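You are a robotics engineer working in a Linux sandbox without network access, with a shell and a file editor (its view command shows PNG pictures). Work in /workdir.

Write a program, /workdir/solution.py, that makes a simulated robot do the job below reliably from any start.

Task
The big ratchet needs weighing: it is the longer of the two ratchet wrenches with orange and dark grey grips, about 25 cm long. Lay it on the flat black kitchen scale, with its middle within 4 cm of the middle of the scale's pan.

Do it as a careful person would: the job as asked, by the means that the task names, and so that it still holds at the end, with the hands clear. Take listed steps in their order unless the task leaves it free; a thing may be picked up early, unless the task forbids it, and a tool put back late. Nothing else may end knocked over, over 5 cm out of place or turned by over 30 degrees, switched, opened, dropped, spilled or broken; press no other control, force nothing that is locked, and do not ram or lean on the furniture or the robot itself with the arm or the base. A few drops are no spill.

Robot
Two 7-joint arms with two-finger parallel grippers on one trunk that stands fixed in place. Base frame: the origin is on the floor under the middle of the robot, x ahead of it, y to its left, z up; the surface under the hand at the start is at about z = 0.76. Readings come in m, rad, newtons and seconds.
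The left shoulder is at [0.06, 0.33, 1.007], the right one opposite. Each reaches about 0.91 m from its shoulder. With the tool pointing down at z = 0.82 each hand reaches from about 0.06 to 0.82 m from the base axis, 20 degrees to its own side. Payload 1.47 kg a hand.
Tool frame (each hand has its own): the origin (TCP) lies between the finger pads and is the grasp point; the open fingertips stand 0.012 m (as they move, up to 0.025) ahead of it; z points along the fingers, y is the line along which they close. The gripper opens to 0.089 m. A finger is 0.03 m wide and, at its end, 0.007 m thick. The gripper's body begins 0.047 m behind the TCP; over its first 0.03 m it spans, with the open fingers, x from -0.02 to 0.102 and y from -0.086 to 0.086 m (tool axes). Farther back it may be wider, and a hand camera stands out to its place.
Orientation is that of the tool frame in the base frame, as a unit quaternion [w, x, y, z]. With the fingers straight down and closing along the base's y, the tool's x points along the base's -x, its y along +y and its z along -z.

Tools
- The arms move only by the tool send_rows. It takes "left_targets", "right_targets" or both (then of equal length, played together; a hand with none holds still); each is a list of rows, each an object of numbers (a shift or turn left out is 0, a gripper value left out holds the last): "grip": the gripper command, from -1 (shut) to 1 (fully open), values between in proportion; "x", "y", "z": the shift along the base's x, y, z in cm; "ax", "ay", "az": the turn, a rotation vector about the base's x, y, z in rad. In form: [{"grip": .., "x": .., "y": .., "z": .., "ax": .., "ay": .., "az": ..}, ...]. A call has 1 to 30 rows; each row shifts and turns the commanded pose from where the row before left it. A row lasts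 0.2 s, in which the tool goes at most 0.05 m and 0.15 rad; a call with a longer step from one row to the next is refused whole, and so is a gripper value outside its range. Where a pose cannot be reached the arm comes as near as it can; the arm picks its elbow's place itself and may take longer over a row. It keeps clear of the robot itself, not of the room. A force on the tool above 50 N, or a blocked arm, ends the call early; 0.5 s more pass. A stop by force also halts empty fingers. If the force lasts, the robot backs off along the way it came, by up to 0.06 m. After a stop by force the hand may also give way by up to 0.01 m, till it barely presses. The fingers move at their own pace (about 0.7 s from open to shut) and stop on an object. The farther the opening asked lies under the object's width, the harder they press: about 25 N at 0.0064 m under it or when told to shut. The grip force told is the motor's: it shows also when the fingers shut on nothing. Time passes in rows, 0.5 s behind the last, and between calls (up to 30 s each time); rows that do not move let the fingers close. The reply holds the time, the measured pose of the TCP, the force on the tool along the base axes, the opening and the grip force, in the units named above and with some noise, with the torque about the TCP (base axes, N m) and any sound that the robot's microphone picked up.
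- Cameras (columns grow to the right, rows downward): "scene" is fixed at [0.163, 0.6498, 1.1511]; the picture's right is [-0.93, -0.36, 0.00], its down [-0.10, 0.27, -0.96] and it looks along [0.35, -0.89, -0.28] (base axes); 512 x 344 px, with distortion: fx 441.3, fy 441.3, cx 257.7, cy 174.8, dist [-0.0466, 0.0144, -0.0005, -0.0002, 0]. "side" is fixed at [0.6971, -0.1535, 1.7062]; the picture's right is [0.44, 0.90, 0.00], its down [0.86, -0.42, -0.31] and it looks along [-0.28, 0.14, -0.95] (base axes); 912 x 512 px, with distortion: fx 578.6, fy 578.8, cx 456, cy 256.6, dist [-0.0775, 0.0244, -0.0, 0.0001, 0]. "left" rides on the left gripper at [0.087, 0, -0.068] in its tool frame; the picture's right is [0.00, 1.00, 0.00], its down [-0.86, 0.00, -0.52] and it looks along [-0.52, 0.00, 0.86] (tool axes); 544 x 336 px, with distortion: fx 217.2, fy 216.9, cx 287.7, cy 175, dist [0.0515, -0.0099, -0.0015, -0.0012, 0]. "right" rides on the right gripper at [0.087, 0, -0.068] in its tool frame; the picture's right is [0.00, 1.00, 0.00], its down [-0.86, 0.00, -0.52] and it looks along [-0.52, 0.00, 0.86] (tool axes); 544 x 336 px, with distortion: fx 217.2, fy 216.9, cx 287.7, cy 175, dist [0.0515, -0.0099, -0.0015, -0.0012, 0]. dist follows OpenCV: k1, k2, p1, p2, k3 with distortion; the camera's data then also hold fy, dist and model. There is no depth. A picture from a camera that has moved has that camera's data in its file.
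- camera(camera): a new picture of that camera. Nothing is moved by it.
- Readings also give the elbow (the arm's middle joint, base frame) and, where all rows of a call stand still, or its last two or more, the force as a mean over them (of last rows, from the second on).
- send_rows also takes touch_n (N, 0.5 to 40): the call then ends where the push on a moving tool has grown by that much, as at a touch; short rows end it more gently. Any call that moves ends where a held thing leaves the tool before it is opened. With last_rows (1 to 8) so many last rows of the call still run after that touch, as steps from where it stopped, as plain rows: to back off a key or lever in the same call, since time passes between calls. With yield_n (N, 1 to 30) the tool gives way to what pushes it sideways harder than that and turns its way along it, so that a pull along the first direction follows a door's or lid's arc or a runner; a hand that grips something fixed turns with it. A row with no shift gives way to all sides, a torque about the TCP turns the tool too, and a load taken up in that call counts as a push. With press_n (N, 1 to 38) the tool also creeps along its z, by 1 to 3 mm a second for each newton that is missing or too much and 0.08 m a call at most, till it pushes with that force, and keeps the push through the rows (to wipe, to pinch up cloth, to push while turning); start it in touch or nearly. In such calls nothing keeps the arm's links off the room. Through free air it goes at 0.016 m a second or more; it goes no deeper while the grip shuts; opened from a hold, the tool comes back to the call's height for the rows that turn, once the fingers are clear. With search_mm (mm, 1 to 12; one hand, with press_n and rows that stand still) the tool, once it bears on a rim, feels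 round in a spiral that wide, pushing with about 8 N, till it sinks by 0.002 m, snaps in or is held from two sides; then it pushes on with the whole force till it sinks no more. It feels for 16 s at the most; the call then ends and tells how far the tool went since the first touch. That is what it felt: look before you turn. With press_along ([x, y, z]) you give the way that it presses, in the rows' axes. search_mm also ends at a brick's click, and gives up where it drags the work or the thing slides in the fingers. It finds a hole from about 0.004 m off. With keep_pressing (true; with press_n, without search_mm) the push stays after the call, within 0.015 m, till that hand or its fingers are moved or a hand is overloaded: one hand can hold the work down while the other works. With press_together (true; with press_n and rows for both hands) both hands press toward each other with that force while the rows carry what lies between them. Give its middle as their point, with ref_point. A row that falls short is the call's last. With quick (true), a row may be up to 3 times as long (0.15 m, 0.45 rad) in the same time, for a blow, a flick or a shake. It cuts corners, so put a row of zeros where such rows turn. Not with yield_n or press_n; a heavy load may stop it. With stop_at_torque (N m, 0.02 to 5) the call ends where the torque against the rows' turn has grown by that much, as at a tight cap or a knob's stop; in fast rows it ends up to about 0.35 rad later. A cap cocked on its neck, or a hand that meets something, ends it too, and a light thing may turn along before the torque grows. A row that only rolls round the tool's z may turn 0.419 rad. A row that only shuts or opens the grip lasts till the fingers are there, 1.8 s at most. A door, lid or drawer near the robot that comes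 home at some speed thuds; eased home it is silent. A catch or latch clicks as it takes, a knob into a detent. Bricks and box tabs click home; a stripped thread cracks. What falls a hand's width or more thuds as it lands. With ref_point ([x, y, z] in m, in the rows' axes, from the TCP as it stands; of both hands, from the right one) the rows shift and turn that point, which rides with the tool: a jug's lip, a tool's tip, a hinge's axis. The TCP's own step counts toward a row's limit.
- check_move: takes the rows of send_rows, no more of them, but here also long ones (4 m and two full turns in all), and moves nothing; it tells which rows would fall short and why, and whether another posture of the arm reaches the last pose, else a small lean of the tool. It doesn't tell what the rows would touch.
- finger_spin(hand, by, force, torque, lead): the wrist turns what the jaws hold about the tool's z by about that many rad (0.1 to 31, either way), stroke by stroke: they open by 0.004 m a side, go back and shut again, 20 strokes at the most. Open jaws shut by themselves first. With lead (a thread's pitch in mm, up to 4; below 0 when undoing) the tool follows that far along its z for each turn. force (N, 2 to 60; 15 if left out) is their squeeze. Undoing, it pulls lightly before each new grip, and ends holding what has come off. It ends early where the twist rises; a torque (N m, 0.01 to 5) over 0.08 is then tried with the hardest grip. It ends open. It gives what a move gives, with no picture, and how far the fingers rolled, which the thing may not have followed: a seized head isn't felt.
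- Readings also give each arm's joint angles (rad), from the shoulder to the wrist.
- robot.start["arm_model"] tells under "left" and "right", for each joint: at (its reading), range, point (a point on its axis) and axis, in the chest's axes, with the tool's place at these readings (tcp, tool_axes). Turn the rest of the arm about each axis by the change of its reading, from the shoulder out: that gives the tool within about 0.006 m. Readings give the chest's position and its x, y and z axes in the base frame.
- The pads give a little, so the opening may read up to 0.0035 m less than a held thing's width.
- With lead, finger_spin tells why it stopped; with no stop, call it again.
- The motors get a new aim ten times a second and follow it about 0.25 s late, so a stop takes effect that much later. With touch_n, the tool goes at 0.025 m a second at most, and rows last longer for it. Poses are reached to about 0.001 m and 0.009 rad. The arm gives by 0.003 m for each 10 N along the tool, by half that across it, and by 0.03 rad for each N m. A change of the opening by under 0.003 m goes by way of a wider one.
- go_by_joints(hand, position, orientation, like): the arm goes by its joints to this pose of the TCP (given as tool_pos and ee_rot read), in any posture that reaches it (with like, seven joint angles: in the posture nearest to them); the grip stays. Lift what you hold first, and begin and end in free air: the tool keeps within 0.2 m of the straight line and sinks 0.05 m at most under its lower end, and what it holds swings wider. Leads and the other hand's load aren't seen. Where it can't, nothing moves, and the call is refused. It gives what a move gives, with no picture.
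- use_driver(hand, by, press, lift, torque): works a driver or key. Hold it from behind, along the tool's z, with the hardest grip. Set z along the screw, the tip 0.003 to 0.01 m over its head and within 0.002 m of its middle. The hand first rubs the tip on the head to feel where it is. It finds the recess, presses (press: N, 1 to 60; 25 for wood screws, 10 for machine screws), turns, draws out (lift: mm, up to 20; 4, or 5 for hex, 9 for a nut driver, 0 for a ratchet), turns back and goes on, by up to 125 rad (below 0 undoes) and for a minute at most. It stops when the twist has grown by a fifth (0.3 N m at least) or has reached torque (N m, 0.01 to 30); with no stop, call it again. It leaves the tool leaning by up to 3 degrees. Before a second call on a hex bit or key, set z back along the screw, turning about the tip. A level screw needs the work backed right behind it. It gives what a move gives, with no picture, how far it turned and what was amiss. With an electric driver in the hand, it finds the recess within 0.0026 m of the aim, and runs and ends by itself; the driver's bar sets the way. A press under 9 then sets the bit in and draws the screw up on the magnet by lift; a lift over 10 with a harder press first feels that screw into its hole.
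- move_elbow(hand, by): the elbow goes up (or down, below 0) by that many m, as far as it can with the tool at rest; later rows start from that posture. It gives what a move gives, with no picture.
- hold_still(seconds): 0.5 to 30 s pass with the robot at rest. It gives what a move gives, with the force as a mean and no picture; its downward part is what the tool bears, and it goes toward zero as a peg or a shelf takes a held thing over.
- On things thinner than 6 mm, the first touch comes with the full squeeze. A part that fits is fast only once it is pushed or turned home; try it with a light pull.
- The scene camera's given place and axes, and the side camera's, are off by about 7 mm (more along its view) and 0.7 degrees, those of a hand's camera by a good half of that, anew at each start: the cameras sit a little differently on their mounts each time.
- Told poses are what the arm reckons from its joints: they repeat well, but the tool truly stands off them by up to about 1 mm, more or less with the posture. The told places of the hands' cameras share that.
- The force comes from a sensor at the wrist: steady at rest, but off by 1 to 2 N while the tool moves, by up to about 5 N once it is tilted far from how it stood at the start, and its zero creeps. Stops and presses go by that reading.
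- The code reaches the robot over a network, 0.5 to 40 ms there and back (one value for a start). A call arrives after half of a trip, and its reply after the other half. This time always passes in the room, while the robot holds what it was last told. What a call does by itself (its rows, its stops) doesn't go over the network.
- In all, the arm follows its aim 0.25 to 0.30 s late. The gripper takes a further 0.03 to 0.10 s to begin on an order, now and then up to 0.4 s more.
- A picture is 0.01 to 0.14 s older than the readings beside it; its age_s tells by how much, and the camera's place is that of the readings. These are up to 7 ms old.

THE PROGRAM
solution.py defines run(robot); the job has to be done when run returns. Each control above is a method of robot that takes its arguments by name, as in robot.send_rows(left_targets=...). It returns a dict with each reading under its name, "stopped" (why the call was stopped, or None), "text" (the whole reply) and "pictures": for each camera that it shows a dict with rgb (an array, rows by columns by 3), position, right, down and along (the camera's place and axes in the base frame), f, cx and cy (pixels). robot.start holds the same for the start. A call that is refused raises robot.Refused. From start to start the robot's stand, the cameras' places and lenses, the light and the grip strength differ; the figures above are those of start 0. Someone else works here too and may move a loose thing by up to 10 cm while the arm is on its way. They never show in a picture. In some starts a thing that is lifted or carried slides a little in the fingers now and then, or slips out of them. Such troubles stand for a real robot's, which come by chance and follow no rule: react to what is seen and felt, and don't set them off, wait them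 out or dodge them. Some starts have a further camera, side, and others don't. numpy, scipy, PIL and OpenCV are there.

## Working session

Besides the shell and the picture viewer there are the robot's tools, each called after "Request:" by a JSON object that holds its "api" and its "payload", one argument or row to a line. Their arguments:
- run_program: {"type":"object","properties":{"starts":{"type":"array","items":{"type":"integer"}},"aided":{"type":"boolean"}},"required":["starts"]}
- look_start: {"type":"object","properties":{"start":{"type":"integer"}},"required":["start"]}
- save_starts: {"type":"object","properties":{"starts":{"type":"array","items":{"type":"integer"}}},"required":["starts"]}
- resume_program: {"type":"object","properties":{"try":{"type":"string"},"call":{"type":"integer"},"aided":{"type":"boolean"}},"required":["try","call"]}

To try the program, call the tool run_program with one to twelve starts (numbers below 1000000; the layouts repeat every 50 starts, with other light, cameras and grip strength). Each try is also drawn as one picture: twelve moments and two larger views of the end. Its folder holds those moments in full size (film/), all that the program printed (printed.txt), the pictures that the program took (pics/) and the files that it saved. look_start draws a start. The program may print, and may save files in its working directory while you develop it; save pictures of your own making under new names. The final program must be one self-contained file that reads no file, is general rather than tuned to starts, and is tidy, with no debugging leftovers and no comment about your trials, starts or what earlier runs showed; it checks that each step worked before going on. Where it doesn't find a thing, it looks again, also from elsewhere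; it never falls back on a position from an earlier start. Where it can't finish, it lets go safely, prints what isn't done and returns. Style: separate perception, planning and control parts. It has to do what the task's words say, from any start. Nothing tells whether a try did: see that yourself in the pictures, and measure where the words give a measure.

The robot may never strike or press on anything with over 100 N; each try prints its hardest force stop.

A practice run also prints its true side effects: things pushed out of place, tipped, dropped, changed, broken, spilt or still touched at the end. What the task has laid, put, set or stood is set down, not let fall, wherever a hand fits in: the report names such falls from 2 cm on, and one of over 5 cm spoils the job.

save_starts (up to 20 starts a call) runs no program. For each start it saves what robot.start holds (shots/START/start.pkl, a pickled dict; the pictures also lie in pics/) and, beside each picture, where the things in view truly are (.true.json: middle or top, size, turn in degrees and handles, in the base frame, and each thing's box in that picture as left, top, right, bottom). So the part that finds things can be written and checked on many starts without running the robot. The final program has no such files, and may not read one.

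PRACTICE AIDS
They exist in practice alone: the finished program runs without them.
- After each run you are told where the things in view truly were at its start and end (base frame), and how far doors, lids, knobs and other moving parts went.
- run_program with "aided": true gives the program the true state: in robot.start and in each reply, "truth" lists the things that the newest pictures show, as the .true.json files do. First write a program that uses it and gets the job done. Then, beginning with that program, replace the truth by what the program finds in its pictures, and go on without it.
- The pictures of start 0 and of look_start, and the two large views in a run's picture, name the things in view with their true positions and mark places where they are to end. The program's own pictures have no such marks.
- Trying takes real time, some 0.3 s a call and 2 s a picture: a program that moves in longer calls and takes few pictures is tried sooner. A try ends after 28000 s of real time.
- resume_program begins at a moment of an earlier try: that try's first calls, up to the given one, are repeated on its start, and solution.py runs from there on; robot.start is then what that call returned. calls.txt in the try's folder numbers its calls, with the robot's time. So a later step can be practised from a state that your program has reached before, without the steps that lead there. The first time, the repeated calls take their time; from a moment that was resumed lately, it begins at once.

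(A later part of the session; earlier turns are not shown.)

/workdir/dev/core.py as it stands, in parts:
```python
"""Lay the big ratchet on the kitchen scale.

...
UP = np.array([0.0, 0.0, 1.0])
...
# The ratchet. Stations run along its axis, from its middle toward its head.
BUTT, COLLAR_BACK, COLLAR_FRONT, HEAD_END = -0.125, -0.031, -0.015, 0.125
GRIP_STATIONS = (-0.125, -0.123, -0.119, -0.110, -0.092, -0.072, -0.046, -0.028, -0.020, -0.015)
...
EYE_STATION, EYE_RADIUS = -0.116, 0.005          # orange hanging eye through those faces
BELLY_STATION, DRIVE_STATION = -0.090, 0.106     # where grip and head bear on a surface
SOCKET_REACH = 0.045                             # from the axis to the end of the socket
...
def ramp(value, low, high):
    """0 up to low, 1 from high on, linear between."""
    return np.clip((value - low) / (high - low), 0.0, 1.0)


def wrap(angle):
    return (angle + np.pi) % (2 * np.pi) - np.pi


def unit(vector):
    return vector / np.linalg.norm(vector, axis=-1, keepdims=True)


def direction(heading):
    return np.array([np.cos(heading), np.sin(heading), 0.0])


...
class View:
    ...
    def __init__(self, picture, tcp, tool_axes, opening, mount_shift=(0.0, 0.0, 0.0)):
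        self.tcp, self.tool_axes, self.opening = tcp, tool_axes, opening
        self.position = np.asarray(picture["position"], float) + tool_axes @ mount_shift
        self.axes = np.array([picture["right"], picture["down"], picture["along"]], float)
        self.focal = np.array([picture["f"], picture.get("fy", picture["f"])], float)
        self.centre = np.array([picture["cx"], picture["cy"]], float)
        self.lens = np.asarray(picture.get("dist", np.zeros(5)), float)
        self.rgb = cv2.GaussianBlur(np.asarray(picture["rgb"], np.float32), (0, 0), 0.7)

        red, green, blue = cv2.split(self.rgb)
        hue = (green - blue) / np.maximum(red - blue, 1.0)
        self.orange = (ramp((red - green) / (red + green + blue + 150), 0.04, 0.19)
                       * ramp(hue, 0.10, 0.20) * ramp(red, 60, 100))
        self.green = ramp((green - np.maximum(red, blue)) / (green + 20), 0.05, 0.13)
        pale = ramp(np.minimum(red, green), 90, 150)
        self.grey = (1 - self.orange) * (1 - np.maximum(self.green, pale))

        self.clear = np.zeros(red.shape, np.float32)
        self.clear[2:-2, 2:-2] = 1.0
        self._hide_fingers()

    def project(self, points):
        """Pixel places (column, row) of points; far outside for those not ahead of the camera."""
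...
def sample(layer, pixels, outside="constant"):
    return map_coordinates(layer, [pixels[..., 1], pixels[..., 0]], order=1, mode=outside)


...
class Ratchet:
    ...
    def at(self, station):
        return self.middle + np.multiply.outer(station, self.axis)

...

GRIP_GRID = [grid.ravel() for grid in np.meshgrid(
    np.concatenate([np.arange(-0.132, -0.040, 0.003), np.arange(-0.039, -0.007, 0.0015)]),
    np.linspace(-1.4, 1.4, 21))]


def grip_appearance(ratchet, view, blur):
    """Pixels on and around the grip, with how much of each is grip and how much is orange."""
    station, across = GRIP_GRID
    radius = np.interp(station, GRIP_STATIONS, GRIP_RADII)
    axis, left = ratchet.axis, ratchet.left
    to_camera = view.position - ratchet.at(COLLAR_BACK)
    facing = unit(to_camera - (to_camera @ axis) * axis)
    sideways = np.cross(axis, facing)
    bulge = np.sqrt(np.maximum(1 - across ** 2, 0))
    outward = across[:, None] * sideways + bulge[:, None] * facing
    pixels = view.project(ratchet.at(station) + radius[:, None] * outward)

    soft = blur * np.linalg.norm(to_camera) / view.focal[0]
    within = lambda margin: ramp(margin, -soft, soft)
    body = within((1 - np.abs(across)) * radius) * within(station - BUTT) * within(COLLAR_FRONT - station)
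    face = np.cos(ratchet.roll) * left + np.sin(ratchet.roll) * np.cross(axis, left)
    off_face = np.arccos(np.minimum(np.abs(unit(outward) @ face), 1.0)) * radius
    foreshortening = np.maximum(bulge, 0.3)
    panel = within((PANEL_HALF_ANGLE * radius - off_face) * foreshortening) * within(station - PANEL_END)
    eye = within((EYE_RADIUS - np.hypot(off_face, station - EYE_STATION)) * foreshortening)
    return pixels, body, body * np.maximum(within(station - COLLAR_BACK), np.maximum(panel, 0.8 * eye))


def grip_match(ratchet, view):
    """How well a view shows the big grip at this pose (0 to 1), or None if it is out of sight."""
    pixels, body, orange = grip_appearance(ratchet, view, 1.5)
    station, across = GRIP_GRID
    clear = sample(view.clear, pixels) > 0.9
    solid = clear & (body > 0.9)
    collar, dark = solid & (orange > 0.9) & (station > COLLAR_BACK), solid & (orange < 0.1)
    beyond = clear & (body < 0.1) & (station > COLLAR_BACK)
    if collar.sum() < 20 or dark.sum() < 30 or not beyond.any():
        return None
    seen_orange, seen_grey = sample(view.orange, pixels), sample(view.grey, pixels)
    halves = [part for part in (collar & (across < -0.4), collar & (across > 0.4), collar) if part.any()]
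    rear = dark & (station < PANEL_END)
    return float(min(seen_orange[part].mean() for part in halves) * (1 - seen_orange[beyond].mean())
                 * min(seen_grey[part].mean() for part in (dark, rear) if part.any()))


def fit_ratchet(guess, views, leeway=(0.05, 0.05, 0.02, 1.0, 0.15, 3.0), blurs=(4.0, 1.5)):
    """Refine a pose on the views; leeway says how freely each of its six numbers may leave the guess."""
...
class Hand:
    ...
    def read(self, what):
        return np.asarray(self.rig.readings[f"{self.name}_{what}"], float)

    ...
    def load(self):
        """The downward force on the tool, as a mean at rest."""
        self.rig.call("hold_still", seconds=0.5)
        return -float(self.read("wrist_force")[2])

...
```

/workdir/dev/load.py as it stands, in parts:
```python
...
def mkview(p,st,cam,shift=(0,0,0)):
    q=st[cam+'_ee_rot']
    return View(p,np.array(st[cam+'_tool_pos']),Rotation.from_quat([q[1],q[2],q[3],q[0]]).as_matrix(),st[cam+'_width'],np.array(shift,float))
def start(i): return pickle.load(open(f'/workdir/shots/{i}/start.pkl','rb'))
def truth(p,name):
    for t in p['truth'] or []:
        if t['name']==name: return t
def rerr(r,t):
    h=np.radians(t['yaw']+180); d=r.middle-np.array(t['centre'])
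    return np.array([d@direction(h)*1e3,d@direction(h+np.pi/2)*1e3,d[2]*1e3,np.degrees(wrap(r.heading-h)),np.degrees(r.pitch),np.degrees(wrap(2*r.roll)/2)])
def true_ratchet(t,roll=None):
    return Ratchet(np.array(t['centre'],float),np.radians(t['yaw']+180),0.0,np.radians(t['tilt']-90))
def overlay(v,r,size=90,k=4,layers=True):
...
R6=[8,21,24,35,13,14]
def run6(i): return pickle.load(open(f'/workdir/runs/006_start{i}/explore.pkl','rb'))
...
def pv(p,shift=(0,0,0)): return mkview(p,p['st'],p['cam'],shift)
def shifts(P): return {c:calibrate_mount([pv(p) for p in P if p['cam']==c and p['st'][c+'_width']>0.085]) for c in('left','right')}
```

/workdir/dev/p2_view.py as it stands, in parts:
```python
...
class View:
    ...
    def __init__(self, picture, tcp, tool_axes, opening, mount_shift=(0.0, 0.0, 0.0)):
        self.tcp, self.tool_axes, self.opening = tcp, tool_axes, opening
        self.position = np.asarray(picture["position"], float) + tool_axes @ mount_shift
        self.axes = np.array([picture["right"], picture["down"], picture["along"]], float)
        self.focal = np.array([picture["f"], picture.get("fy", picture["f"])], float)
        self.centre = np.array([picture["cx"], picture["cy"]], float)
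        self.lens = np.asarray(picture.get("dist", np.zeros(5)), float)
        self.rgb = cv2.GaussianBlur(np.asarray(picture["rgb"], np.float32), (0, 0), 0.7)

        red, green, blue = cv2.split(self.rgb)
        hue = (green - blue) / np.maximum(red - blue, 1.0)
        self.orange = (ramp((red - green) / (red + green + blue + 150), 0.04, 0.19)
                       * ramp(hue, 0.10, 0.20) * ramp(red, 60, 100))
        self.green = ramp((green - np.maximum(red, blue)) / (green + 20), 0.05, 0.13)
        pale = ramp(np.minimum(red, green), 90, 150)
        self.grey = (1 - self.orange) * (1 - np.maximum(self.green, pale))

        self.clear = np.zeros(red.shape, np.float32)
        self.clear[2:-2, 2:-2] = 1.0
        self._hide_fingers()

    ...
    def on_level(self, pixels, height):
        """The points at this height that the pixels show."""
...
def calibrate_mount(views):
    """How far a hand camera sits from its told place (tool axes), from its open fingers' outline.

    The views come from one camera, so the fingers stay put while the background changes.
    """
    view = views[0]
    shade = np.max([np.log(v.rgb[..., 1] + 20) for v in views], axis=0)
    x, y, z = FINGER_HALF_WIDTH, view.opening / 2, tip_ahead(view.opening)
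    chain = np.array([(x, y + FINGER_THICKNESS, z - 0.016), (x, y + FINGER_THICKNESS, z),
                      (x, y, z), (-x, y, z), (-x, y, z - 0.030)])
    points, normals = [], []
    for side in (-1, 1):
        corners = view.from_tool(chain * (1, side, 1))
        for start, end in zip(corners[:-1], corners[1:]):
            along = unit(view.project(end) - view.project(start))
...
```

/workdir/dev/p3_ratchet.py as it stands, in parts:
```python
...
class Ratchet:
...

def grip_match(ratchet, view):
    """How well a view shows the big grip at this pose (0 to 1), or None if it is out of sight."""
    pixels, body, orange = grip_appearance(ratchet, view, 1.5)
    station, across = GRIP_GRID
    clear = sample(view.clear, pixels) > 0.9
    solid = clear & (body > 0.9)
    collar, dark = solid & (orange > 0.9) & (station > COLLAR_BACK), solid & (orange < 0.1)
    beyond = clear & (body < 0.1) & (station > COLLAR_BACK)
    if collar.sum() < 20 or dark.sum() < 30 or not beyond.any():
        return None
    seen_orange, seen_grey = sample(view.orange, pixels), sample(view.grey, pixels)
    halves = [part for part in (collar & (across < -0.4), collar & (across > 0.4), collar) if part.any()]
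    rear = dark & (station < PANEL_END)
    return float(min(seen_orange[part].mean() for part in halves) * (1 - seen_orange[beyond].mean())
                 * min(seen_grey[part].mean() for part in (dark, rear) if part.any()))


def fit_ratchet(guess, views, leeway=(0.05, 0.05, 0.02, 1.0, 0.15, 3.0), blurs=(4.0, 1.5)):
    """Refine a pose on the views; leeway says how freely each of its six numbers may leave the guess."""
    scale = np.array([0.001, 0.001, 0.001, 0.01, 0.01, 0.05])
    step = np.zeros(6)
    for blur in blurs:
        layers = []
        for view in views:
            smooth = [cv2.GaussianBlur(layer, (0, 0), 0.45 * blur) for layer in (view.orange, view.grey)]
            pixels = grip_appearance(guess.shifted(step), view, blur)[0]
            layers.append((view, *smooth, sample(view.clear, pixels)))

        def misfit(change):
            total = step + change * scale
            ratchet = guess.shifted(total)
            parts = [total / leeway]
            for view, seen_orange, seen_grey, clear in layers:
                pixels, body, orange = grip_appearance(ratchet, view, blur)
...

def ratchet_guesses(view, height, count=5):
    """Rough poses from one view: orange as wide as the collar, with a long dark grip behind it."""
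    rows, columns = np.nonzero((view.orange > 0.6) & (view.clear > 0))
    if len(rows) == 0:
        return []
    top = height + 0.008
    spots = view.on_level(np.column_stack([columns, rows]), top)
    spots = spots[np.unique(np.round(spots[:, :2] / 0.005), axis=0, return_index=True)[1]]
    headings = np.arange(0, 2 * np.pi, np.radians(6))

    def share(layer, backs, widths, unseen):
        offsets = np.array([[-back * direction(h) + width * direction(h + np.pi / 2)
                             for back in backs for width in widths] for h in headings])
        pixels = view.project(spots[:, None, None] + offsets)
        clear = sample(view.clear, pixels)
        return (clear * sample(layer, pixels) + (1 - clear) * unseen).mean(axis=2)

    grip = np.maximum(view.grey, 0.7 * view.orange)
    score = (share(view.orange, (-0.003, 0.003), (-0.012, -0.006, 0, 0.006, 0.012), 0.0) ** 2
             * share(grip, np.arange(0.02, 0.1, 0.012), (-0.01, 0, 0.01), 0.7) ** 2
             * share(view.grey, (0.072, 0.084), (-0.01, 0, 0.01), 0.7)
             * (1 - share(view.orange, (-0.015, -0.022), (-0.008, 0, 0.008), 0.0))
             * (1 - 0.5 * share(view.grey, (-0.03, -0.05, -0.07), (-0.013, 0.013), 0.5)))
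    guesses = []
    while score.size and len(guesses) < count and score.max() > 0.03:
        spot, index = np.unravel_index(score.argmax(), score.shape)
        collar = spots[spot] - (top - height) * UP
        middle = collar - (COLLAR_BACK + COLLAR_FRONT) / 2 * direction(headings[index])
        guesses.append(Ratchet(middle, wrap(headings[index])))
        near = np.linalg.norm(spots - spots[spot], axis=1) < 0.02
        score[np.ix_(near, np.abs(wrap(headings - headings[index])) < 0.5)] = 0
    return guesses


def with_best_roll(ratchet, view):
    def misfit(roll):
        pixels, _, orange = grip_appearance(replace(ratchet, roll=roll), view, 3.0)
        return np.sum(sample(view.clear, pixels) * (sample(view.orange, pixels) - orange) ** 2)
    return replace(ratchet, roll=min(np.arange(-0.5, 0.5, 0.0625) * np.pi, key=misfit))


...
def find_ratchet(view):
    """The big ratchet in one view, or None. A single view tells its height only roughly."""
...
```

View /workdir/dev/z.png

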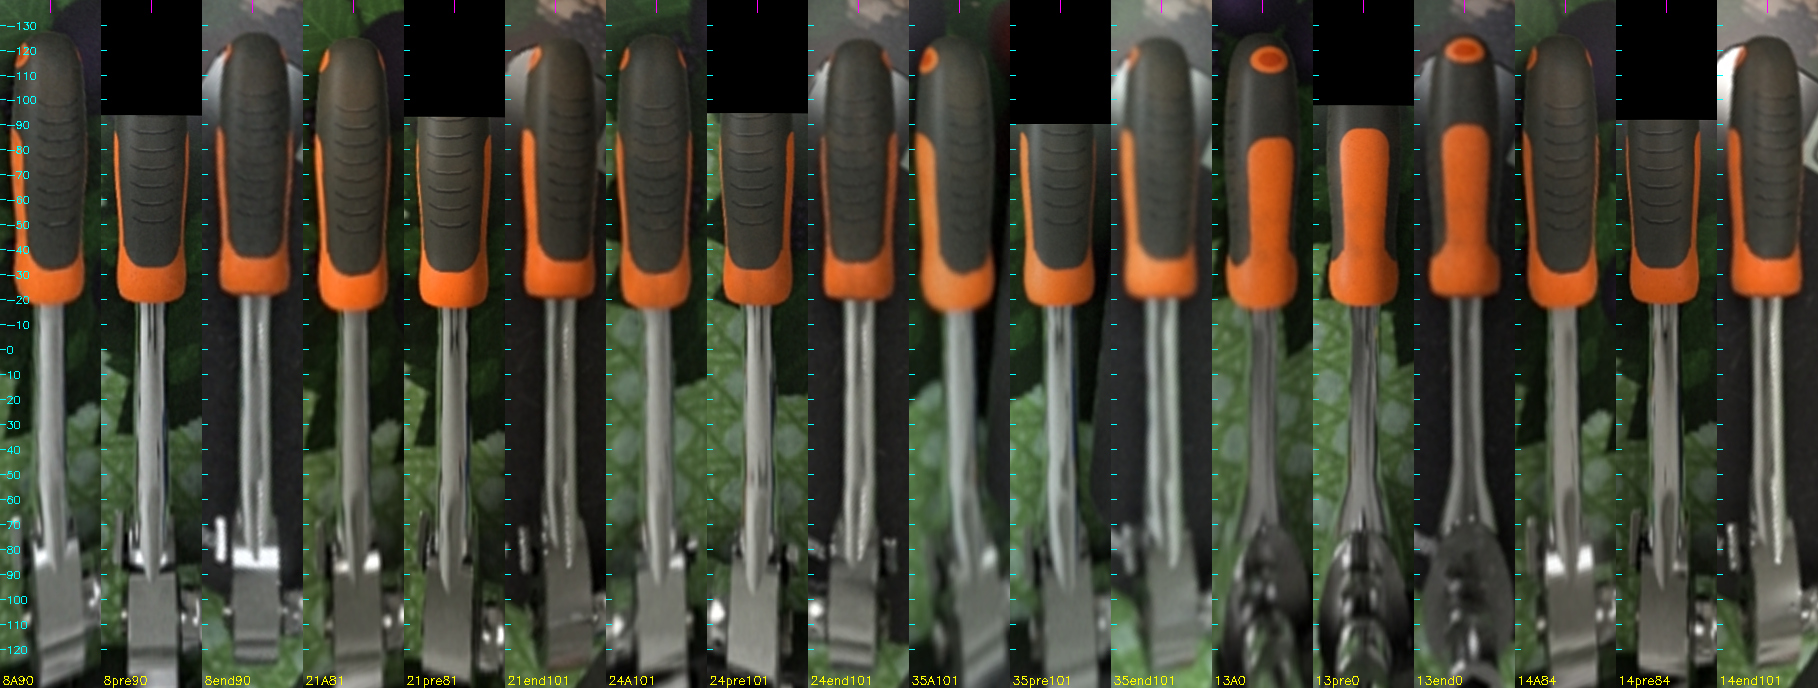

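```bash
cd /workdir/dev; python - <<'EOF'
s=open('p1_head.py').read()
a=s.index("BUTT, COLLAR_BACK"); b=s.index("BELLY_STATION")
s=s[:a]+'''BUTT, COLLAR_BACK, COLLAR_FRONT, HEAD_END = -0.125, -0.0345, -0.021, 0.125
GRIP_STATIONS = (-0.125, -0.123, -0.118, -0.108, -0.085, -0.060, -0.042, -0.030, -0.024, -0.021)
GRIP_RADII = (0.005, 0.009, 0.0125, 0.0150, 0.0165, 0.0155, 0.0140, 0.0152, 0.0148, 0.0120)
PANEL_END, PANEL_HALF_WIDTH = -0.087, 0.010      # orange panels on two opposite faces
PANEL_FILLET = 0.009                             # where they run into the orange collar
EYE_STATION, EYE_RADIUS = -0.116, 0.006          # orange hanging eye through those faces
'''+s[b:]
open('p1_head.py','w').write(s)
s=open('p3_ratchet.py').read()
a=s.index("GRIP_GRID = "); b=s.index("def grip_match")
s=s[:a]+'''GRIP_GRID = [grid.ravel() for grid in np.meshgrid(
    np.concatenate([np.arange(-0.132, -0.044, 0.003), np.arange(-0.0435, -0.012, 0.0015)]),
    np.linspace(-1.4, 1.4, 25))]


def grip_appearance(ratchet, view, blur):
    """Pixels on and around the grip, with how much of each is grip and how much is orange."""
    station, across = GRIP_GRID
    radius = np.interp(station, GRIP_STATIONS, GRIP_RADII)
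    axis, left = ratchet.axis, ratchet.left
    to_camera = view.position - ratchet.at(COLLAR_BACK)
    facing = unit(to_camera - (to_camera @ axis) * axis)
    bulge = np.sqrt(np.maximum(1 - across ** 2, 0))
    outward = across[:, None] * np.cross(axis, facing) + bulge[:, None] * facing
    pixels = view.project(ratchet.at(station) + radius[:, None] * outward)

    soft = blur * np.linalg.norm(to_camera) / view.focal[0]

    def within(margin):
        return ramp(margin, -soft, soft)

    face = np.cos(ratchet.roll) * left + np.sin(ratchet.roll) * np.cross(axis, left)
    off_face = np.arccos(np.minimum(np.abs(unit(outward) @ face), 1.0)) * radius
    foreshortening = np.maximum(bulge, 0.3)
    into_collar, into_panel = station - COLLAR_BACK, (PANEL_HALF_WIDTH - off_face) * foreshortening
    into_orange = np.hypot(np.maximum(into_collar + PANEL_FILLET, 0),
                           np.maximum(into_panel + PANEL_FILLET, 0)) - PANEL_FILLET
    eye = within((EYE_RADIUS - np.hypot(off_face, station - EYE_STATION)) * foreshortening)
    body = within((1 - np.abs(across)) * radius) * within(station - BUTT) * within(COLLAR_FRONT - station)
    return pixels, body, body * np.maximum(within(into_orange) * within(station - PANEL_END), 0.8 * eye)


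'''+s[b:]
open('p3_ratchet.py','w').write(s)
EOF
cat > t5.py <<'EOF'
from load import *
import core
D=[]
for i in R6:
    P=run6(i); sh=shifts(P)
    for j,p in enumerate(P):
        if p['cam']=='left' and p['tag'] in('A','B','A2','B2','pre','end','end2') and 'big ratchet' in p['fresh']:
            v=pv(p,sh['left']); r=true_ratchet(truth(p,'big ratchet'))
            def mis(r):
                px,b,o=grip_appearance(r,v,2); return np.sum((sample(v.orange,px)-o)**2*sample(v.clear,px))
            r=min([r,replace(r,roll=-r.roll)],key=mis)
            D.append((i,p['tag'],v,r))
pickle.dump(D,open('/tmp/D.pkl','wb'))
print(len(D))
# colours on the dark body, orange and surroundings
for i in R6:
    g=[];o_=[]
    for k,tag,v,r in D:
        if k!=i: continue
        px,b,o=grip_appearance(r,v,4); c=sample(v.clear,px)>.9
        rgb=np.stack([sample(v.rgb[...,q],px) for q in range(3)],-1)
        g.append(rgb[c&(b>.99)&(o<.01)]); o_.append(rgb[c&(o>.99)])
    g=np.concatenate(g);o_=np.concatenate(o_)
    print(i,'grey',np.percentile(g,[2,50,98],axis=0).round().tolist(),'orange',np.percentile(o_,[2,50,98],axis=0).round().tolist())
EOF
python t5.py
cat > t6.py <<'EOF'
from load import *
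# colour statistics of the grip in all saved start pictures
G=[];O=[]
for i in range(40):
    S=start(i)
    import json
    for cam in('left','right'):
        T=json.load(open(glob.glob(f'/workdir/shots/{i}/pics/*{cam}.true.json')[0]))
        T=T if isinstance(T,list) else T.get('things',T)
        t=[x for x in T if x['name']=='big ratchet']
        if not t: continue
        v=mkview(S['pictures'][cam],S,cam); r=true_ratchet(t[0]); r=fit_ratchet(r,[v],leeway=(0.05, 0.05, 0.002, 0.1, 0.01, 0.1))
        px,b,o=grip_appearance(r,v,2); c=sample(v.clear,px)>.9
        rgb=np.stack([sample(v.rgb[...,q],px) for q in range(3)],-1)
        a,bb=rgb[c&(b>.99)&(o<.01)],rgb[c&(o>.95)]
        if len(a)>20 and len(bb)>5: G.append(np.median(a,0)); O.append(np.median(bb,0))
G=np.array(G);O=np.array(O); print(len(G)); print(np.hstack([G,O])[np.argsort(G[:,0])][[0,1,2,3,len(G)//2,-6,-5,-4,-3,-2,-1]].round())
EOF
python t6.py
```

```text
60
8 grey [[31.0, 31.0, 27.0], [54.0, 54.0, 49.0], [92.0, 86.0, 81.0]] orange [[59.0, 34.0, 12.0], [181.0, 91.0, 36.0], [241.0, 119.0, 96.0]]
21 grey [[23.0, 22.0, 17.0], [54.0, 50.0, 42.0], [99.0, 94.0, 83.0]] orange [[80.0, 34.0, 8.0], [198.0, 88.0, 28.0], [254.0, 123.0, 55.0]]
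24 grey [[32.0, 31.0, 26.0], [55.0, 54.0, 47.0], [87.0, 82.0, 75.0]] orange [[83.0, 42.0, 12.0], [178.0, 87.0, 33.0], [231.0, 110.0, 73.0]]
35 grey [[36.0, 37.0, 31.0], [60.0, 62.0, 54.0], [104.0, 101.0, 96.0]] orange [[94.0, 47.0, 16.0], [204.0, 108.0, 49.0], [237.0, 147.0, 92.0]]
13 grey [[23.0, 22.0, 19.0], [50.0, 48.0, 42.0], [102.0, 96.0, 90.0]] orange [[77.0, 38.0, 11.0], [203.0, 92.0, 33.0], [245.0, 126.0, 73.0]]
14 grey [[37.0, 35.0, 29.0], [54.0, 52.0, 44.0], [83.0, 74.0, 65.0]] orange [[68.0, 41.0, 13.0], [165.0, 74.0, 26.0], [227.0, 101.0, 71.0]]
75
[[ 21.  14.   8.  58.  66.  50.]
 [ 29.  26.  22. 128.  65.  31.]
 [ 30.  28.  24. 137.  60.  26.]
 [ 30.  30.  27. 175.  88.  40.]
 [ 47.  49.  46. 192. 109.  52.]
 [ 63.  64.  56. 216. 104.  47.]
 [ 64.  61.  53. 244. 128.  59.]
 [ 65.  59.  47. 248. 115.  38.]
 [ 66.  60.  50. 246. 153.  87.]
 [ 70.  65.  55. 247. 118.  47.]
 [ 72.  72.  63. 241. 131.  61.]]
```

```bash
cd /workdir/dev; sed -i 's/pale = ramp(np.minimum(red, green), 90, 150)/pale = ramp(np.maximum(red, green), 95, 150)/' p2_view.py; python t5.py >/dev/null; cat > t7.py <<'EOF'
from load import *
import core
D=pickle.load(open('/tmp/D.pkl','rb'))
# per-view lateral / heading nuisance first
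names=['COLLAR_BACK','COLLAR_FRONT','PANEL_END','PANEL_HALF_WIDTH','PANEL_FILLET','EYE_STATION','EYE_RADIUS','BUTT']
x0=np.array([getattr(core,n) for n in names]+list(core.GRIP_RADII))
def setp(x):
    for n,v in zip(names,x): setattr(core,n,v)
    core.GRIP_RADII=tuple(x[len(names):])
x=x0.copy()
for it in range(2):
    R=[fit_ratchet(r,[v],leeway=(0.0002,0.003,0.00003,0.05,0.001,0.2),blurs=(2.,1.5)) for _,_,v,r in D]
    L=[[cv2.GaussianBlur(l,(0,0),0.67) for l in(v.orange,v.grey)] for _,_,v,_ in D]
    def res(d):
        setp(x0+d*1e-3); out=[d*0.5]
        for (_,_,v,_),r,(so,sg) in zip(D,R,L):
            px,b,o=grip_appearance(r,v,1.5); c=sample(v.clear,grip_appearance(r,v,1.5)[0])
            out+= [c*(sample(so,px)-o), 0.6*c*(sample(sg,px)-(b-o))*np.clip(b+sample(v.green,px)+ (1-sample(sg,px)),0,1)]
        return np.concatenate(out)
    def jac(d): return np.column_stack([(res(d+e)-res(d-e))/0.4 for e in 0.2*np.eye(len(d))])
    s=least_squares(res,(x-x0)*1e3,jac,max_nfev=6); x=x0+s.x*1e-3; setp(x)
    print(dict(zip(names,(x*1e3).round(1))),(x[len(names):]*1e3).round(1),s.cost)
    print(np.mean([np.r_[(a.middle-b[3].middle)*1e3,np.degrees(wrap(a.roll-b[3].roll))] for a,b in zip(R,D)],0))
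EOF
time python t7.py
```

```text
{'COLLAR_BACK': np.float64(-37.4), 'COLLAR_FRONT': np.float64(-23.4), 'PANEL_END': np.float64(-87.0), 'PANEL_HALF_WIDTH': np.float64(8.5), 'PANEL_FILLET': np.float64(7.0), 'EYE_STATION': np.float64(-116.3), 'EYE_RADIUS': np.float64(6.2), 'BUTT': np.float64(-124.6)} [ 5.2  8.8 13.1 14.7 16.6 15.3 13.8 14.8 13.1 14.1] 1071.1000857495073
[-0.405  1.235 -0.004  5.313]
{'COLLAR_BACK': np.float64(-38.0), 'COLLAR_FRONT': np.float64(-24.0), 'PANEL_END': np.float64(-87.3), 'PANEL_HALF_WIDTH': np.float64(8.1), 'PANEL_FILLET': np.float64(7.0), 'EYE_STATION': np.float64(-116.8), 'EYE_RADIUS': np.float64(6.1), 'BUTT': np.float64(-124.8)} [ 5.6  9.8 13.3 14.5 16.7 15.4 13.8 14.7 13.2 15.5] 874.8412794265939
[-0.121  0.707 -0.001  6.8  ]
real	0m36.758s
user	0m47.145s
sys	0m0.404s
```

```bash
cd /workdir/dev; python - <<'EOF'
s=open('p1_head.py').read()
a=s.index("BUTT, COLLAR_BACK"); b=s.index("BELLY_STATION")
s=s[:a]+'''BUTT, COLLAR_BACK, COLLAR_FRONT, HEAD_END = -0.125, -0.038, -0.0235, 0.125
GRIP_STATIONS = (-0.125, -0.123, -0.118, -0.108, -0.085, -0.060, -0.044, -0.032, -0.026, -0.0235)
GRIP_RADII = (0.0055, 0.0095, 0.0132, 0.0146, 0.0166, 0.0154, 0.0138, 0.0147, 0.0138, 0.0128)
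PANEL_END, PANEL_HALF_WIDTH = -0.087, 0.0083     # orange panels on two opposite faces
PANEL_FILLET = 0.007                             # where they run into the orange collar
EYE_STATION, EYE_RADIUS = -0.1165, 0.006         # orange hanging eye through those faces
'''+s[b:]
open('p1_head.py','w').write(s)
s=open('p3_ratchet.py').read()
a=s.index("def grip_match"); b=s.index("def fit_ratchet")
s=s[:a]+'''def grip_match(ratchet, view):
    """How well a view shows the big grip at this pose (0 to 1), or None if it is out of sight."""
    pixels, body, orange = grip_appearance(ratchet, view, 1.5)
    station = GRIP_GRID[0]
    clear = sample(view.clear, pixels) > 0.9
    dark = clear & (body > 0.9) & (orange < 0.1)
    collar = (orange > 0.5) & (station > COLLAR_BACK)
    if (clear & collar).sum() < 0.6 * collar.sum() or dark.sum() < 60:
        return None
    seen_orange, seen_grey = sample(view.orange, pixels), sample(view.grey, pixels)

    def overlap(part):
        return (np.minimum(orange, seen_orange)[part].sum()
                / max(np.maximum(orange, seen_orange)[part].sum(), 1e-6))

    rear = dark & (station < PANEL_END)
    return float(min(overlap(clear), overlap(clear & (station > COLLAR_BACK)))
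                 * min(seen_grey[part].mean() for part in (dark, rear) if part.any()))


'''+s[b:]
open('p3_ratchet.py','w').write(s)
EOF
cat >> load.py <<'EOF'
import json
def start_truth(i):
    out={}
    for f in glob.glob(f'/workdir/shots/{i}/pics/*.true.json'):
        T=json.load(open(f)); T=T if isinstance(T,list) else T.get('things',T)
        for t in T: out[t['name']]=t
    return out
EOF
cat > t8.py <<'EOF'
from load import *
import sys,collections
def ev(v,t,label):
    t0=time.time(); find_ratchet(v); dt=time.time()-t0
    good=[f for f in find_ratchet.fits if np.abs(rerr(f,t)[:2]).max()<20 and abs(rerr(f,t)[3])<15]
    bad=[f for f in find_ratchet.fits if not any(f is g for g in good)]
    g=max(good,key=lambda f:f.match,default=None); b=max(bad,key=lambda f:f.match,default=None)
    vis=grip_match(true_ratchet(t),v) is not None
    return label,vis,(g.match if g else 0),(b.match if b else 0),(rerr(g,t) if g else np.full(6,np.nan)),(rerr(b,t) if b else None),dt
out=[]
for i in R6:
    P=run6(i); sh=shifts(P)
    for j,p in enumerate(P):
        t=truth(p,'big ratchet')
        if t: out.append((p['cam'][0]+p['tag'],)+ev(pv(p,sh[p['cam']]),t,(i,j)))
for i in range(40):
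    S=start(i); t=start_truth(i)['big ratchet']
    for c in('left','right'): out.append((c[0]+'S',)+ev(mkview(S['pictures'][c],S,c),t,(i,c)))
pickle.dump(out,open('/tmp/o.pkl','wb'))
by=collections.defaultdict(list)
for o in out: by[o[0]].append(o)
for k,L in by.items():
    V=[o for o in L if o[2]]; g=np.array([o[3] for o in V]); b=np.array([o[4] for o in L]); E=np.array([o[5] for o in V if o[3]>0.4])
    print(k,len(V),'/',len(L),'good',np.sort(g)[[0,min(1,len(g)-1),len(g)//2]].round(2) if len(g) else '','bad',np.sort(b)[-2:].round(2),'err',(np.nanmean(E,0).round(1),np.nanstd(E,0).round(1)) if len(E) else '','t %.1f'%np.mean([o[7] for o in L]))
EOF
time python t8.py 2>&1 | sed 's/array//g'
```

```text
lstart 6 / 6 good [0.   0.72 0.79] bad [0.57 0.58] err (([-9.9,  2.8,  7.6,  0.1,  1.7, 21.4]), ([2.1, 1.7, 2.8, 0.6, 0.5, 2.8])) t 0.8
rstart 3 / 6 good [0.43 0.56 0.56] bad [0.49 0.51] err (([-0.3,  1.3,  2.3, -0.2,  2. , 49.2]), ([1.1, 1.8, 1.4, 1.9, 0.4, 2.7])) t 0.8
lnear 0 / 6 good  bad [0.36 0.41] err  t 0.6
rnear 0 / 6 good  bad [0.   0.44] err  t 0.1
lfar 6 / 6 good [0.67 0.68 0.8 ] bad [0.57 0.62] err (([-6.6,  0.9,  5.8,  0.8,  0.8, 19.1]), ([2.2, 1.2, 2.5, 0.8, 0.2, 3.8])) t 0.7
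rwatch 6 / 6 good [0.   0.44 0.5 ] bad [0.48 0.48] err (([-1.3, 11. ,  3.3,  5.6,  1.5, 56.8]), ([4.4, 3.2, 1.6, 1.8, 0.5, 1.3])) t 0.9
lA 12 / 12 good [0.73 0.75 0.84] bad [0.62 0.62] err (([-1.7,  1.5,  2.6, -0.1,  0.6, 17.9]), ([ 0.8,  0.4,  1. ,  0.4,  0.3, 22.4])) t 0.8
lB 12 / 12 good [0.67 0.69 0.78] bad [0.61 0.61] err (([-0.1,  0.2, -0.1,  0.5,  0.5,  3.6]), ([ 1.3,  0.8,  1.4,  0.7,  0.5, 29.4])) t 0.8
lA2 6 / 6 good [0.   0.   0.86] bad [0.59 0.59] err (([-1.6,  2.4,  2.2, -0.5,  1.1, 16.5]), ([0.4, 0.6, 0.4, 0.2, 0.1, 1.4])) t 0.8
lB2 6 / 6 good [0.51 0.54 0.64] bad [0.5  0.51] err (([ 0.7,  1.3, -1.6,  0.8,  0.4, 32.6]), ([1. , 0.6, 0.8, 1.1, 0.4, 1.7])) t 0.8
lpre 12 / 12 good [0.53 0.73 0.86] bad [0.55 0.59] err (([ 0.4,  0.6,  0. ,  0.4,  0.7, 14.6]), ([ 0.7,  0.4,  0.7,  0.6,  0.6, 24.7])) t 0.9
lshut 8 / 12 good [0.   0.55 0.75] bad [0.64 0.67] err (([ 1. ,  2.5, -1.6,  3.3,  0.3, -2.7]), ([1. , 3.4, 1.2, 5.6, 0.5, 8.5])) t 0.9
ldropped 6 / 6 good [0.67 0.8  0.83] bad [0.53 0.61] err (([-1.9,  2.2,  5.6, -0.4,  0.1, 20.5]), ([ 0.9,  1.3,  1.2,  0.7,  0.2, 31.2])) t 0.8
rdropped 6 / 6 good [0.6  0.62 0.75] bad [0.43 0.46] err (([ -1.3,   5.8,  -2. ,   4.2,   0. , -18.6]), ([ 4. ,  6.8,  3.4,  1.8,  0.3, 33.4])) t 0.9
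labove 4 / 6 good [0. 0. 0.] bad [0.5  0.53] err (([ 2.9,  2.1, -4.6,  2.9, -0.6,  3.5]), ([0., 0., 0., 0., 0., 0.])) t 0.9
rabove 6 / 6 good [0 0 0] bad [0.58 0.59] err  t 0.9
lend 6 / 6 good [0.   0.69 0.79] bad [0.49 0.52] err (([  0.9,  -0.6, -10. ,   0. ,  -1.2,  10.3]), ([ 1. ,  0.8,  3.6,  0.2,  0.8, 10.4])) t 0.7
rend 6 / 6 good [0.   0.66 0.73] bad [0.44 0.52] err (([ -5.9,  14. , -16. ,   4.8,  -2.5,   6. ]), ([ 1.9,  3.3,  1.3,  1.8,  0.7, 12.5])) t 0.8
lend2 6 / 6 good [0.   0.   0.78] bad [0.48 0.49] err (([ 0.6, -1. , -4.2,  0.4, -0.6, 28. ]), ([ 1.4,  1.5,  2.6,  0.5,  0.3, 38.2])) t 0.8
lS 39 / 40 good [0.   0.   0.74] bad [0.59 0.6 ] err (([-7.2,  0.1,  7.4,  0.8,  1.7, 17.6]), ([3.5, 3.7, 4.1, 1.6, 0.5, 8.1])) t 0.7
rS 27 / 40 good [0.  0.  0.5] bad [0.55 0.62] err (([-0.7,  2.7,  1.9, -0.2,  1.9, 47.9]), ([4.7, 5.2, 1.7, 2. , 0.4, 3.8])) t 0.8
real	2m50.086s
user	5m23.863s
sys	0m0.532s
```

```bash
cd /workdir/dev; cat > t9.py <<'EOF'
from load import *
out=pickle.load(open('/tmp/o.pkl','rb'))
def getv(lab):
    i,j=lab
    if isinstance(j,str):
        S=start(i); return mkview(S['pictures'][j],S,j),start_truth(i)['big ratchet']
    P=run6(i); sh=shifts(P); return pv(P[j],sh[P[j]['cam']]),truth(P[j],'big ratchet')
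bad=sorted([o for o in out if 'shut' not in o[0] and 'above' not in o[0]],key=lambda o:-o[4])[:24:2]
miss=[o for o in out if o[2] and o[3]==0 and o[0] in('lstart','lA2','lend','lend2','lS','rend')][:12]
print([(o[0],o[1]) for o in miss])
T=[];U=[]
for o in bad:
    v,t=getv(o[1]); find_ratchet(v)
    b=[f for f in find_ratchet.fits if abs(f.match-o[4])<1e-6][0]
    k=np.linalg.norm(b.middle-v.position); im=overlay(v,b,*((75,2) if k>0.25 else (150,1))); cv2.putText(im,'%s %.2f'%(o[0],o[4]),(2,12),0,0.45,(0,255,255)); T.append(im)
for o in miss:
    v,t=getv(o[1]); b=true_ratchet(t)
    k=np.linalg.norm(b.middle-v.position); im=overlay(v,b,*((75,2) if k>0.25 else (150,1))); cv2.putText(im,'%s %s'%(o[0],o[1]),(2,12),0,0.45,(0,255,255)); U.append(im)
while len(U)<len(T): U.append(T[0]*0)
cv2.imwrite('z.png',np.vstack([np.hstack(T),np.hstack(U)]))
EOF
python t9.py
```

```text
[('lA2', (8, 8)), ('lA2', (21, 8)), ('lend2', (21, 22)), ('lstart', (35, 0)), ('lend2', (35, 22)), ('lend', (13, 20)), ('rend', (13, 21)), ('lend2', (14, 22)), ('lS', (1, 'left')), ('lS', (10, 'left')), ('lS', (15, 'left')), ('lS', (16, 'left'))]
```

View /workdir/dev/z.png

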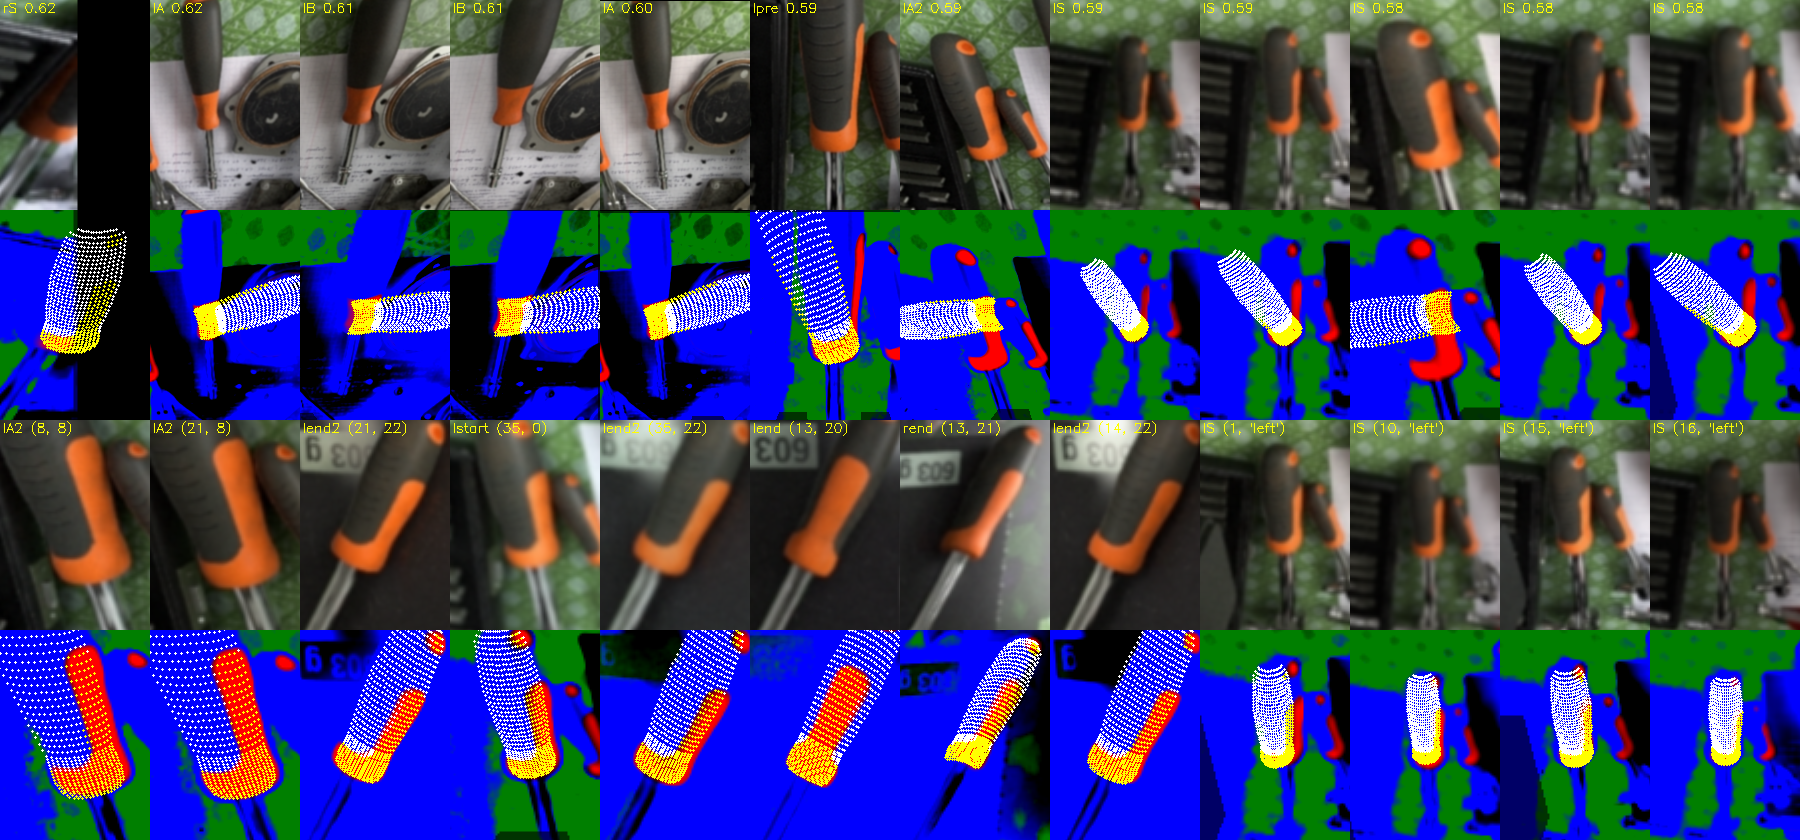

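```bash
cd /workdir/dev; python - <<'EOF'
s=open('p3_ratchet.py').read()
a=s.index("def grip_match")
s=s[:a]+'''def shaft_evidence(ratchet, view):
    """0 to 1: how clearly a straight shaft runs on from the collar; 1 if it is out of sight."""
    across = np.linspace(-0.010, 0.010, 11)[:, None] * ratchet.left
    pixels = view.project(ratchet.at(np.linspace(-0.012, 0.048, 16))[:, None] + across)
    shade = sample(view.shade, pixels)[(sample(view.clear, pixels) > 0.9).all(axis=1)]
    if len(shade) < 6:
        return 1.0
    steps = np.abs(np.diff(shade, axis=1)).mean(), np.abs(shade[2:] - shade[:-2]).mean() / 2
    return float(ramp(steps[0] / (steps[1] + 0.01), 1.0, 2.0))


def grip_match(ratchet, view):
    """How well a view shows the big ratchet at this pose (0 to 1), or None if it is out of sight."""
    pixels, body, orange = grip_appearance(ratchet, view, 1.5)
    station = GRIP_GRID[0]
    clear = sample(view.clear, pixels) > 0.9
    dark = clear & (body > 0.9) & (orange < 0.1)
    collar = (orange > 0.5) & (station > COLLAR_BACK)
    if (clear & collar).sum() <= 0.6 * collar.sum() or dark.sum() < 60:
        return None
    seen_orange, seen_grey = sample(view.orange, pixels), sample(view.grey, pixels)

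    def overlap(part):
        return (np.minimum(orange, seen_orange)[part].sum()
                / max(np.maximum(orange, seen_orange)[part].sum(), 1e-6))

    rear = dark & (station < PANEL_END)
    return float(min(overlap(clear), overlap(clear & (station > COLLAR_BACK)))
                 * min(seen_grey[part].mean() for part in (dark, rear) if part.any())
                 * (0.6 + 0.4 * shaft_evidence(ratchet, view)))


'''+s[s.index("def fit_ratchet"):]
a=s.index("def ratchet_guesses"); b=s.index("def with_best_roll")
s=s[:a]+'''def ratchet_guesses(view, height, count=5):
    """Rough poses from one view: an orange patch that is collar and panel of a long dark grip."""
    top = height + 0.008
    headings = np.arange(0, 2 * np.pi, np.radians(6))
    ahead = np.array([direction(heading) for heading in headings])
    left = np.cross(UP, ahead)
    grip = np.maximum(view.grey, 0.7 * view.orange)

    def share(spots, layer, forwards, widths, unseen):
        offsets = np.stack([forward * ahead + width * left for forward in forwards for width in widths], 1)
        pixels = view.project(spots[:, None, None] + offsets)
        clear = sample(view.clear, pixels)
        return (clear * sample(layer, pixels) + (1 - clear) * unseen).mean(axis=2)

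    ranked = []
    patches, labels = cv2.connectedComponents(((view.orange > 0.6) & (view.clear > 0)).astype(np.uint8))
    for label in range(1, patches):
        spots = view.on_level(np.argwhere(labels == label)[:, ::-1], top)
        spots = spots[np.unique(np.round(spots[:, :2] / 0.004), axis=0, return_index=True)[1]]
        if not 10 <= len(spots) <= 400:
            continue
        apart = spots[None] - spots[:, None]
        covered = (np.abs(apart @ ahead.T + 0.027) < 0.039) & (np.abs(apart @ left.T) < 0.020)
        score = (covered.mean(axis=1) ** 2
                 * share(spots, view.orange, (-0.003, 0.003), (-0.011, -0.006, 0, 0.006, 0.011), 0.0) ** 2
                 * share(spots, grip, np.arange(-0.08, -0.015, 0.012), (-0.01, 0, 0.01), 0.7) ** 2
                 * share(spots, view.grey, (-0.066, -0.075), (-0.01, 0, 0.01), 0.7)
                 * (1 - share(spots, view.orange, (0.015, 0.022), (-0.008, 0, 0.008), 0.0)))
        for _ in range(3):
            spot, index = np.unravel_index(score.argmax(), score.shape)
            collar = spots[spot] - (top - height) * UP
            middle = collar - (COLLAR_BACK + COLLAR_FRONT) / 2 * ahead[index]
            ranked.append(Ratchet(middle, wrap(headings[index]), match=score[spot, index]))
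            near = np.linalg.norm(apart[spot], axis=1) < 0.02
            score[np.ix_(near, np.abs(wrap(headings - headings[index])) < 0.35)] = 0
    return sorted((guess for guess in ranked if guess.match > 0.03), key=lambda guess: -guess.match)[:count]


'''+s[b:]
s=s.replace("    soft = blur * np.linalg.norm(to_camera) / view.focal[0]\n","    soft = blur * max(np.linalg.norm(to_camera), SHARP_RANGE) / view.focal[0]\n")
s=s.replace("GRIP_GRID = [","SHARP_RANGE = 0.16          # nearer than this, a picture shows finer detail than the model has\nGRIP_GRID = [")
s=s.replace("""            smooth = [cv2.GaussianBlur(layer, (0, 0), 0.45 * blur) for layer in (view.orange, view.grey)]
""","""            closeness = max(1.0, SHARP_RANGE / np.linalg.norm(view.position - guess.at(COLLAR_BACK)))
            smooth = [cv2.GaussianBlur(layer, (0, 0), 0.45 * blur * closeness) for layer in (view.orange, view.grey)]
""")
open('p3_ratchet.py','w').write(s)
s=open('p2_view.py').read()
s=s.replace("        hue = (green","        self.shade = np.log(green + 20)\n        hue = (green")
s=s.replace("np.max([np.log(v.rgb[..., 1] + 20) for v in views], axis=0)","np.max([each.shade for each in views], axis=0)")
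open('p2_view.py','w').write(s)
EOF
export OMP_NUM_THREADS=1 OPENBLAS_NUM_THREADS=1; time python t8.py 2>&1 | sed 's/array//g'; python t9.py
```

```text
lstart 6 / 6 good [0.   0.72 0.79] bad [0.35 0.38] err (([-8.7,  2.5,  8.4, -0.2,  1.3, 21.9]), ([2.8, 1.3, 1.4, 0.7, 0.7, 1.8])) t 0.6
rstart 3 / 6 good [0.43 0.56 0.56] bad [0.43 0.51] err (([-0.3,  1.7,  2.3, -0.1,  2. , 49.2]), ([1.1, 2.2, 1.4, 2.1, 0.4, 2.6])) t 0.7
lnear 0 / 6 good  bad [0.21 0.24] err  t 0.5
rnear 0 / 6 good  bad [0.   0.26] err  t 0.1
lfar 6 / 6 good [0.65 0.68 0.8 ] bad [0.38 0.46] err (([-6.6,  0.9,  5.8,  0.8,  0.8, 19.1]), ([2.2, 1.2, 2.4, 0.8, 0.2, 3.8])) t 0.6
rwatch 6 / 6 good [0.   0.24 0.41] bad [0.38 0.39] err (([ 0.4, 10. ,  2.1,  4.4,  1.2, 55.9]), ([1.2, 2.6, 1.2, 1.1, 0.4, 0.9])) t 0.8
lA 12 / 12 good [0.73 0.75 0.84] bad [0.37 0.38] err (([-1.7,  1.4,  2.5, -0.1,  0.6, 17.9]), ([ 0.8,  0.4,  0.9,  0.4,  0.3, 22.4])) t 0.6
lB 12 / 12 good [0.67 0.69 0.78] bad [0.44 0.45] err (([-0.1,  0.2, -0.2,  0.5,  0.5,  3.6]), ([ 1.3,  0.8,  1.3,  0.7,  0.6, 29.4])) t 0.7
lA2 6 / 6 good [0.81 0.86 0.87] bad [0.31 0.31] err (([-1.8,  2.6,  2.2, -0.5,  1. , 16.7]), ([0.6, 0.6, 0.4, 0.1, 0.2, 1.2])) t 0.7
lB2 6 / 6 good [0.51 0.54 0.64] bad [0.34 0.35] err (([ 0.7,  1.3, -1.5,  0.8,  0.4, 32.6]), ([1. , 0.6, 0.8, 1.1, 0.4, 1.7])) t 0.7
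lpre 12 / 12 good [0.55 0.74 0.86] bad [0.35 0.36] err (([ 0.4,  0.6,  0.1,  0.4,  0.7, -0.5]), ([ 0.7,  0.4,  0.6,  0.6,  0.5, 28.5])) t 0.7
lshut 7 / 12 good [0.   0.7  0.81] bad [0.49 0.55] err (([ 0.6,  0.6, -1.1,  0.2,  0.4,  7.9]), ([0.7, 0.4, 0.6, 0.4, 0.5, 7.5])) t 0.6
ldropped 6 / 6 good [0.66 0.8  0.83] bad [0.32 0.36] err (([-1.9,  2.1,  5.5, -0.5,  0.1, 20.6]), ([ 0.9,  1.2,  1.2,  0.8,  0.2, 31.2])) t 0.7
rdropped 6 / 6 good [0.55 0.62 0.75] bad [0.39 0.43] err (([ -1.3,   5.7,  -2. ,   4.2,   0. , -18.7]), ([ 4. ,  6.8,  3.4,  1.8,  0.3, 33.4])) t 0.8
labove 4 / 6 good [0. 0. 0.] bad [0.47 0.55] err (([ 3.2, -0.4, -5.1, -0.9, -1. , 11.4]), ([0., 0., 0., 0., 0., 0.])) t 0.5
rabove 6 / 6 good [0 0 0] bad [0.43 0.44] err  t 0.9
lend 6 / 6 good [0.69 0.78 0.8 ] bad [0.33 0.44] err (([ 0.5, -0.4, -8.7,  0.1, -1.4, -6.1]), ([ 1.2,  0.8,  4.3,  0.2,  0.8, 38.5])) t 0.7
rend 6 / 6 good [0.66 0.66 0.73] bad [0.39 0.43] err (([ -6.7,  14.6, -16.2,   5.6,  -2.6, -10.8]), ([ 2.2,  2.9,  1.7,  1.9,  0.7, 34.8])) t 0.8
lend2 6 / 6 good [0.73 0.78 0.8 ] bad [0.32 0.33] err (([ 0.3, -1. , -4. , -0.2, -0.6, 22.9]), ([ 1. ,  1.2,  2.1,  0.8,  0.2, 27.2])) t 0.6
lS 39 / 40 good [0. 0. 0.] bad [0.38 0.48] err (([-8.1,  1.1,  8.4,  0.4,  1.7, 21.3]), ([3. , 3.7, 2.5, 0.8, 0.4, 4.7])) t 0.6
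rS 27 / 40 good [0.  0.  0.5] bad [0.54 0.55] err (([ 0.2,  3.6,  1.4, -0.3,  1.9, 48.6]), ([5.1, 5.9, 2.4, 2.1, 0.5, 4.5])) t 0.7
[('lstart', (8, 0)), ('lS', (0, 'left')), ('lS', (2, 'left')), ('lS', (3, 'left')), ('lS', (8, 'left')), ('lS', (11, 'left')), ('lS', (12, 'left')), ('lS', (13, 'left')), ('lS', (15, 'left')), ('lS', (17, 'left')), ('lS', (23, 'left')), ('lS', (26, 'left'))]
real	2m27.043s
user	2m25.652s
sys	0m0.346s
```

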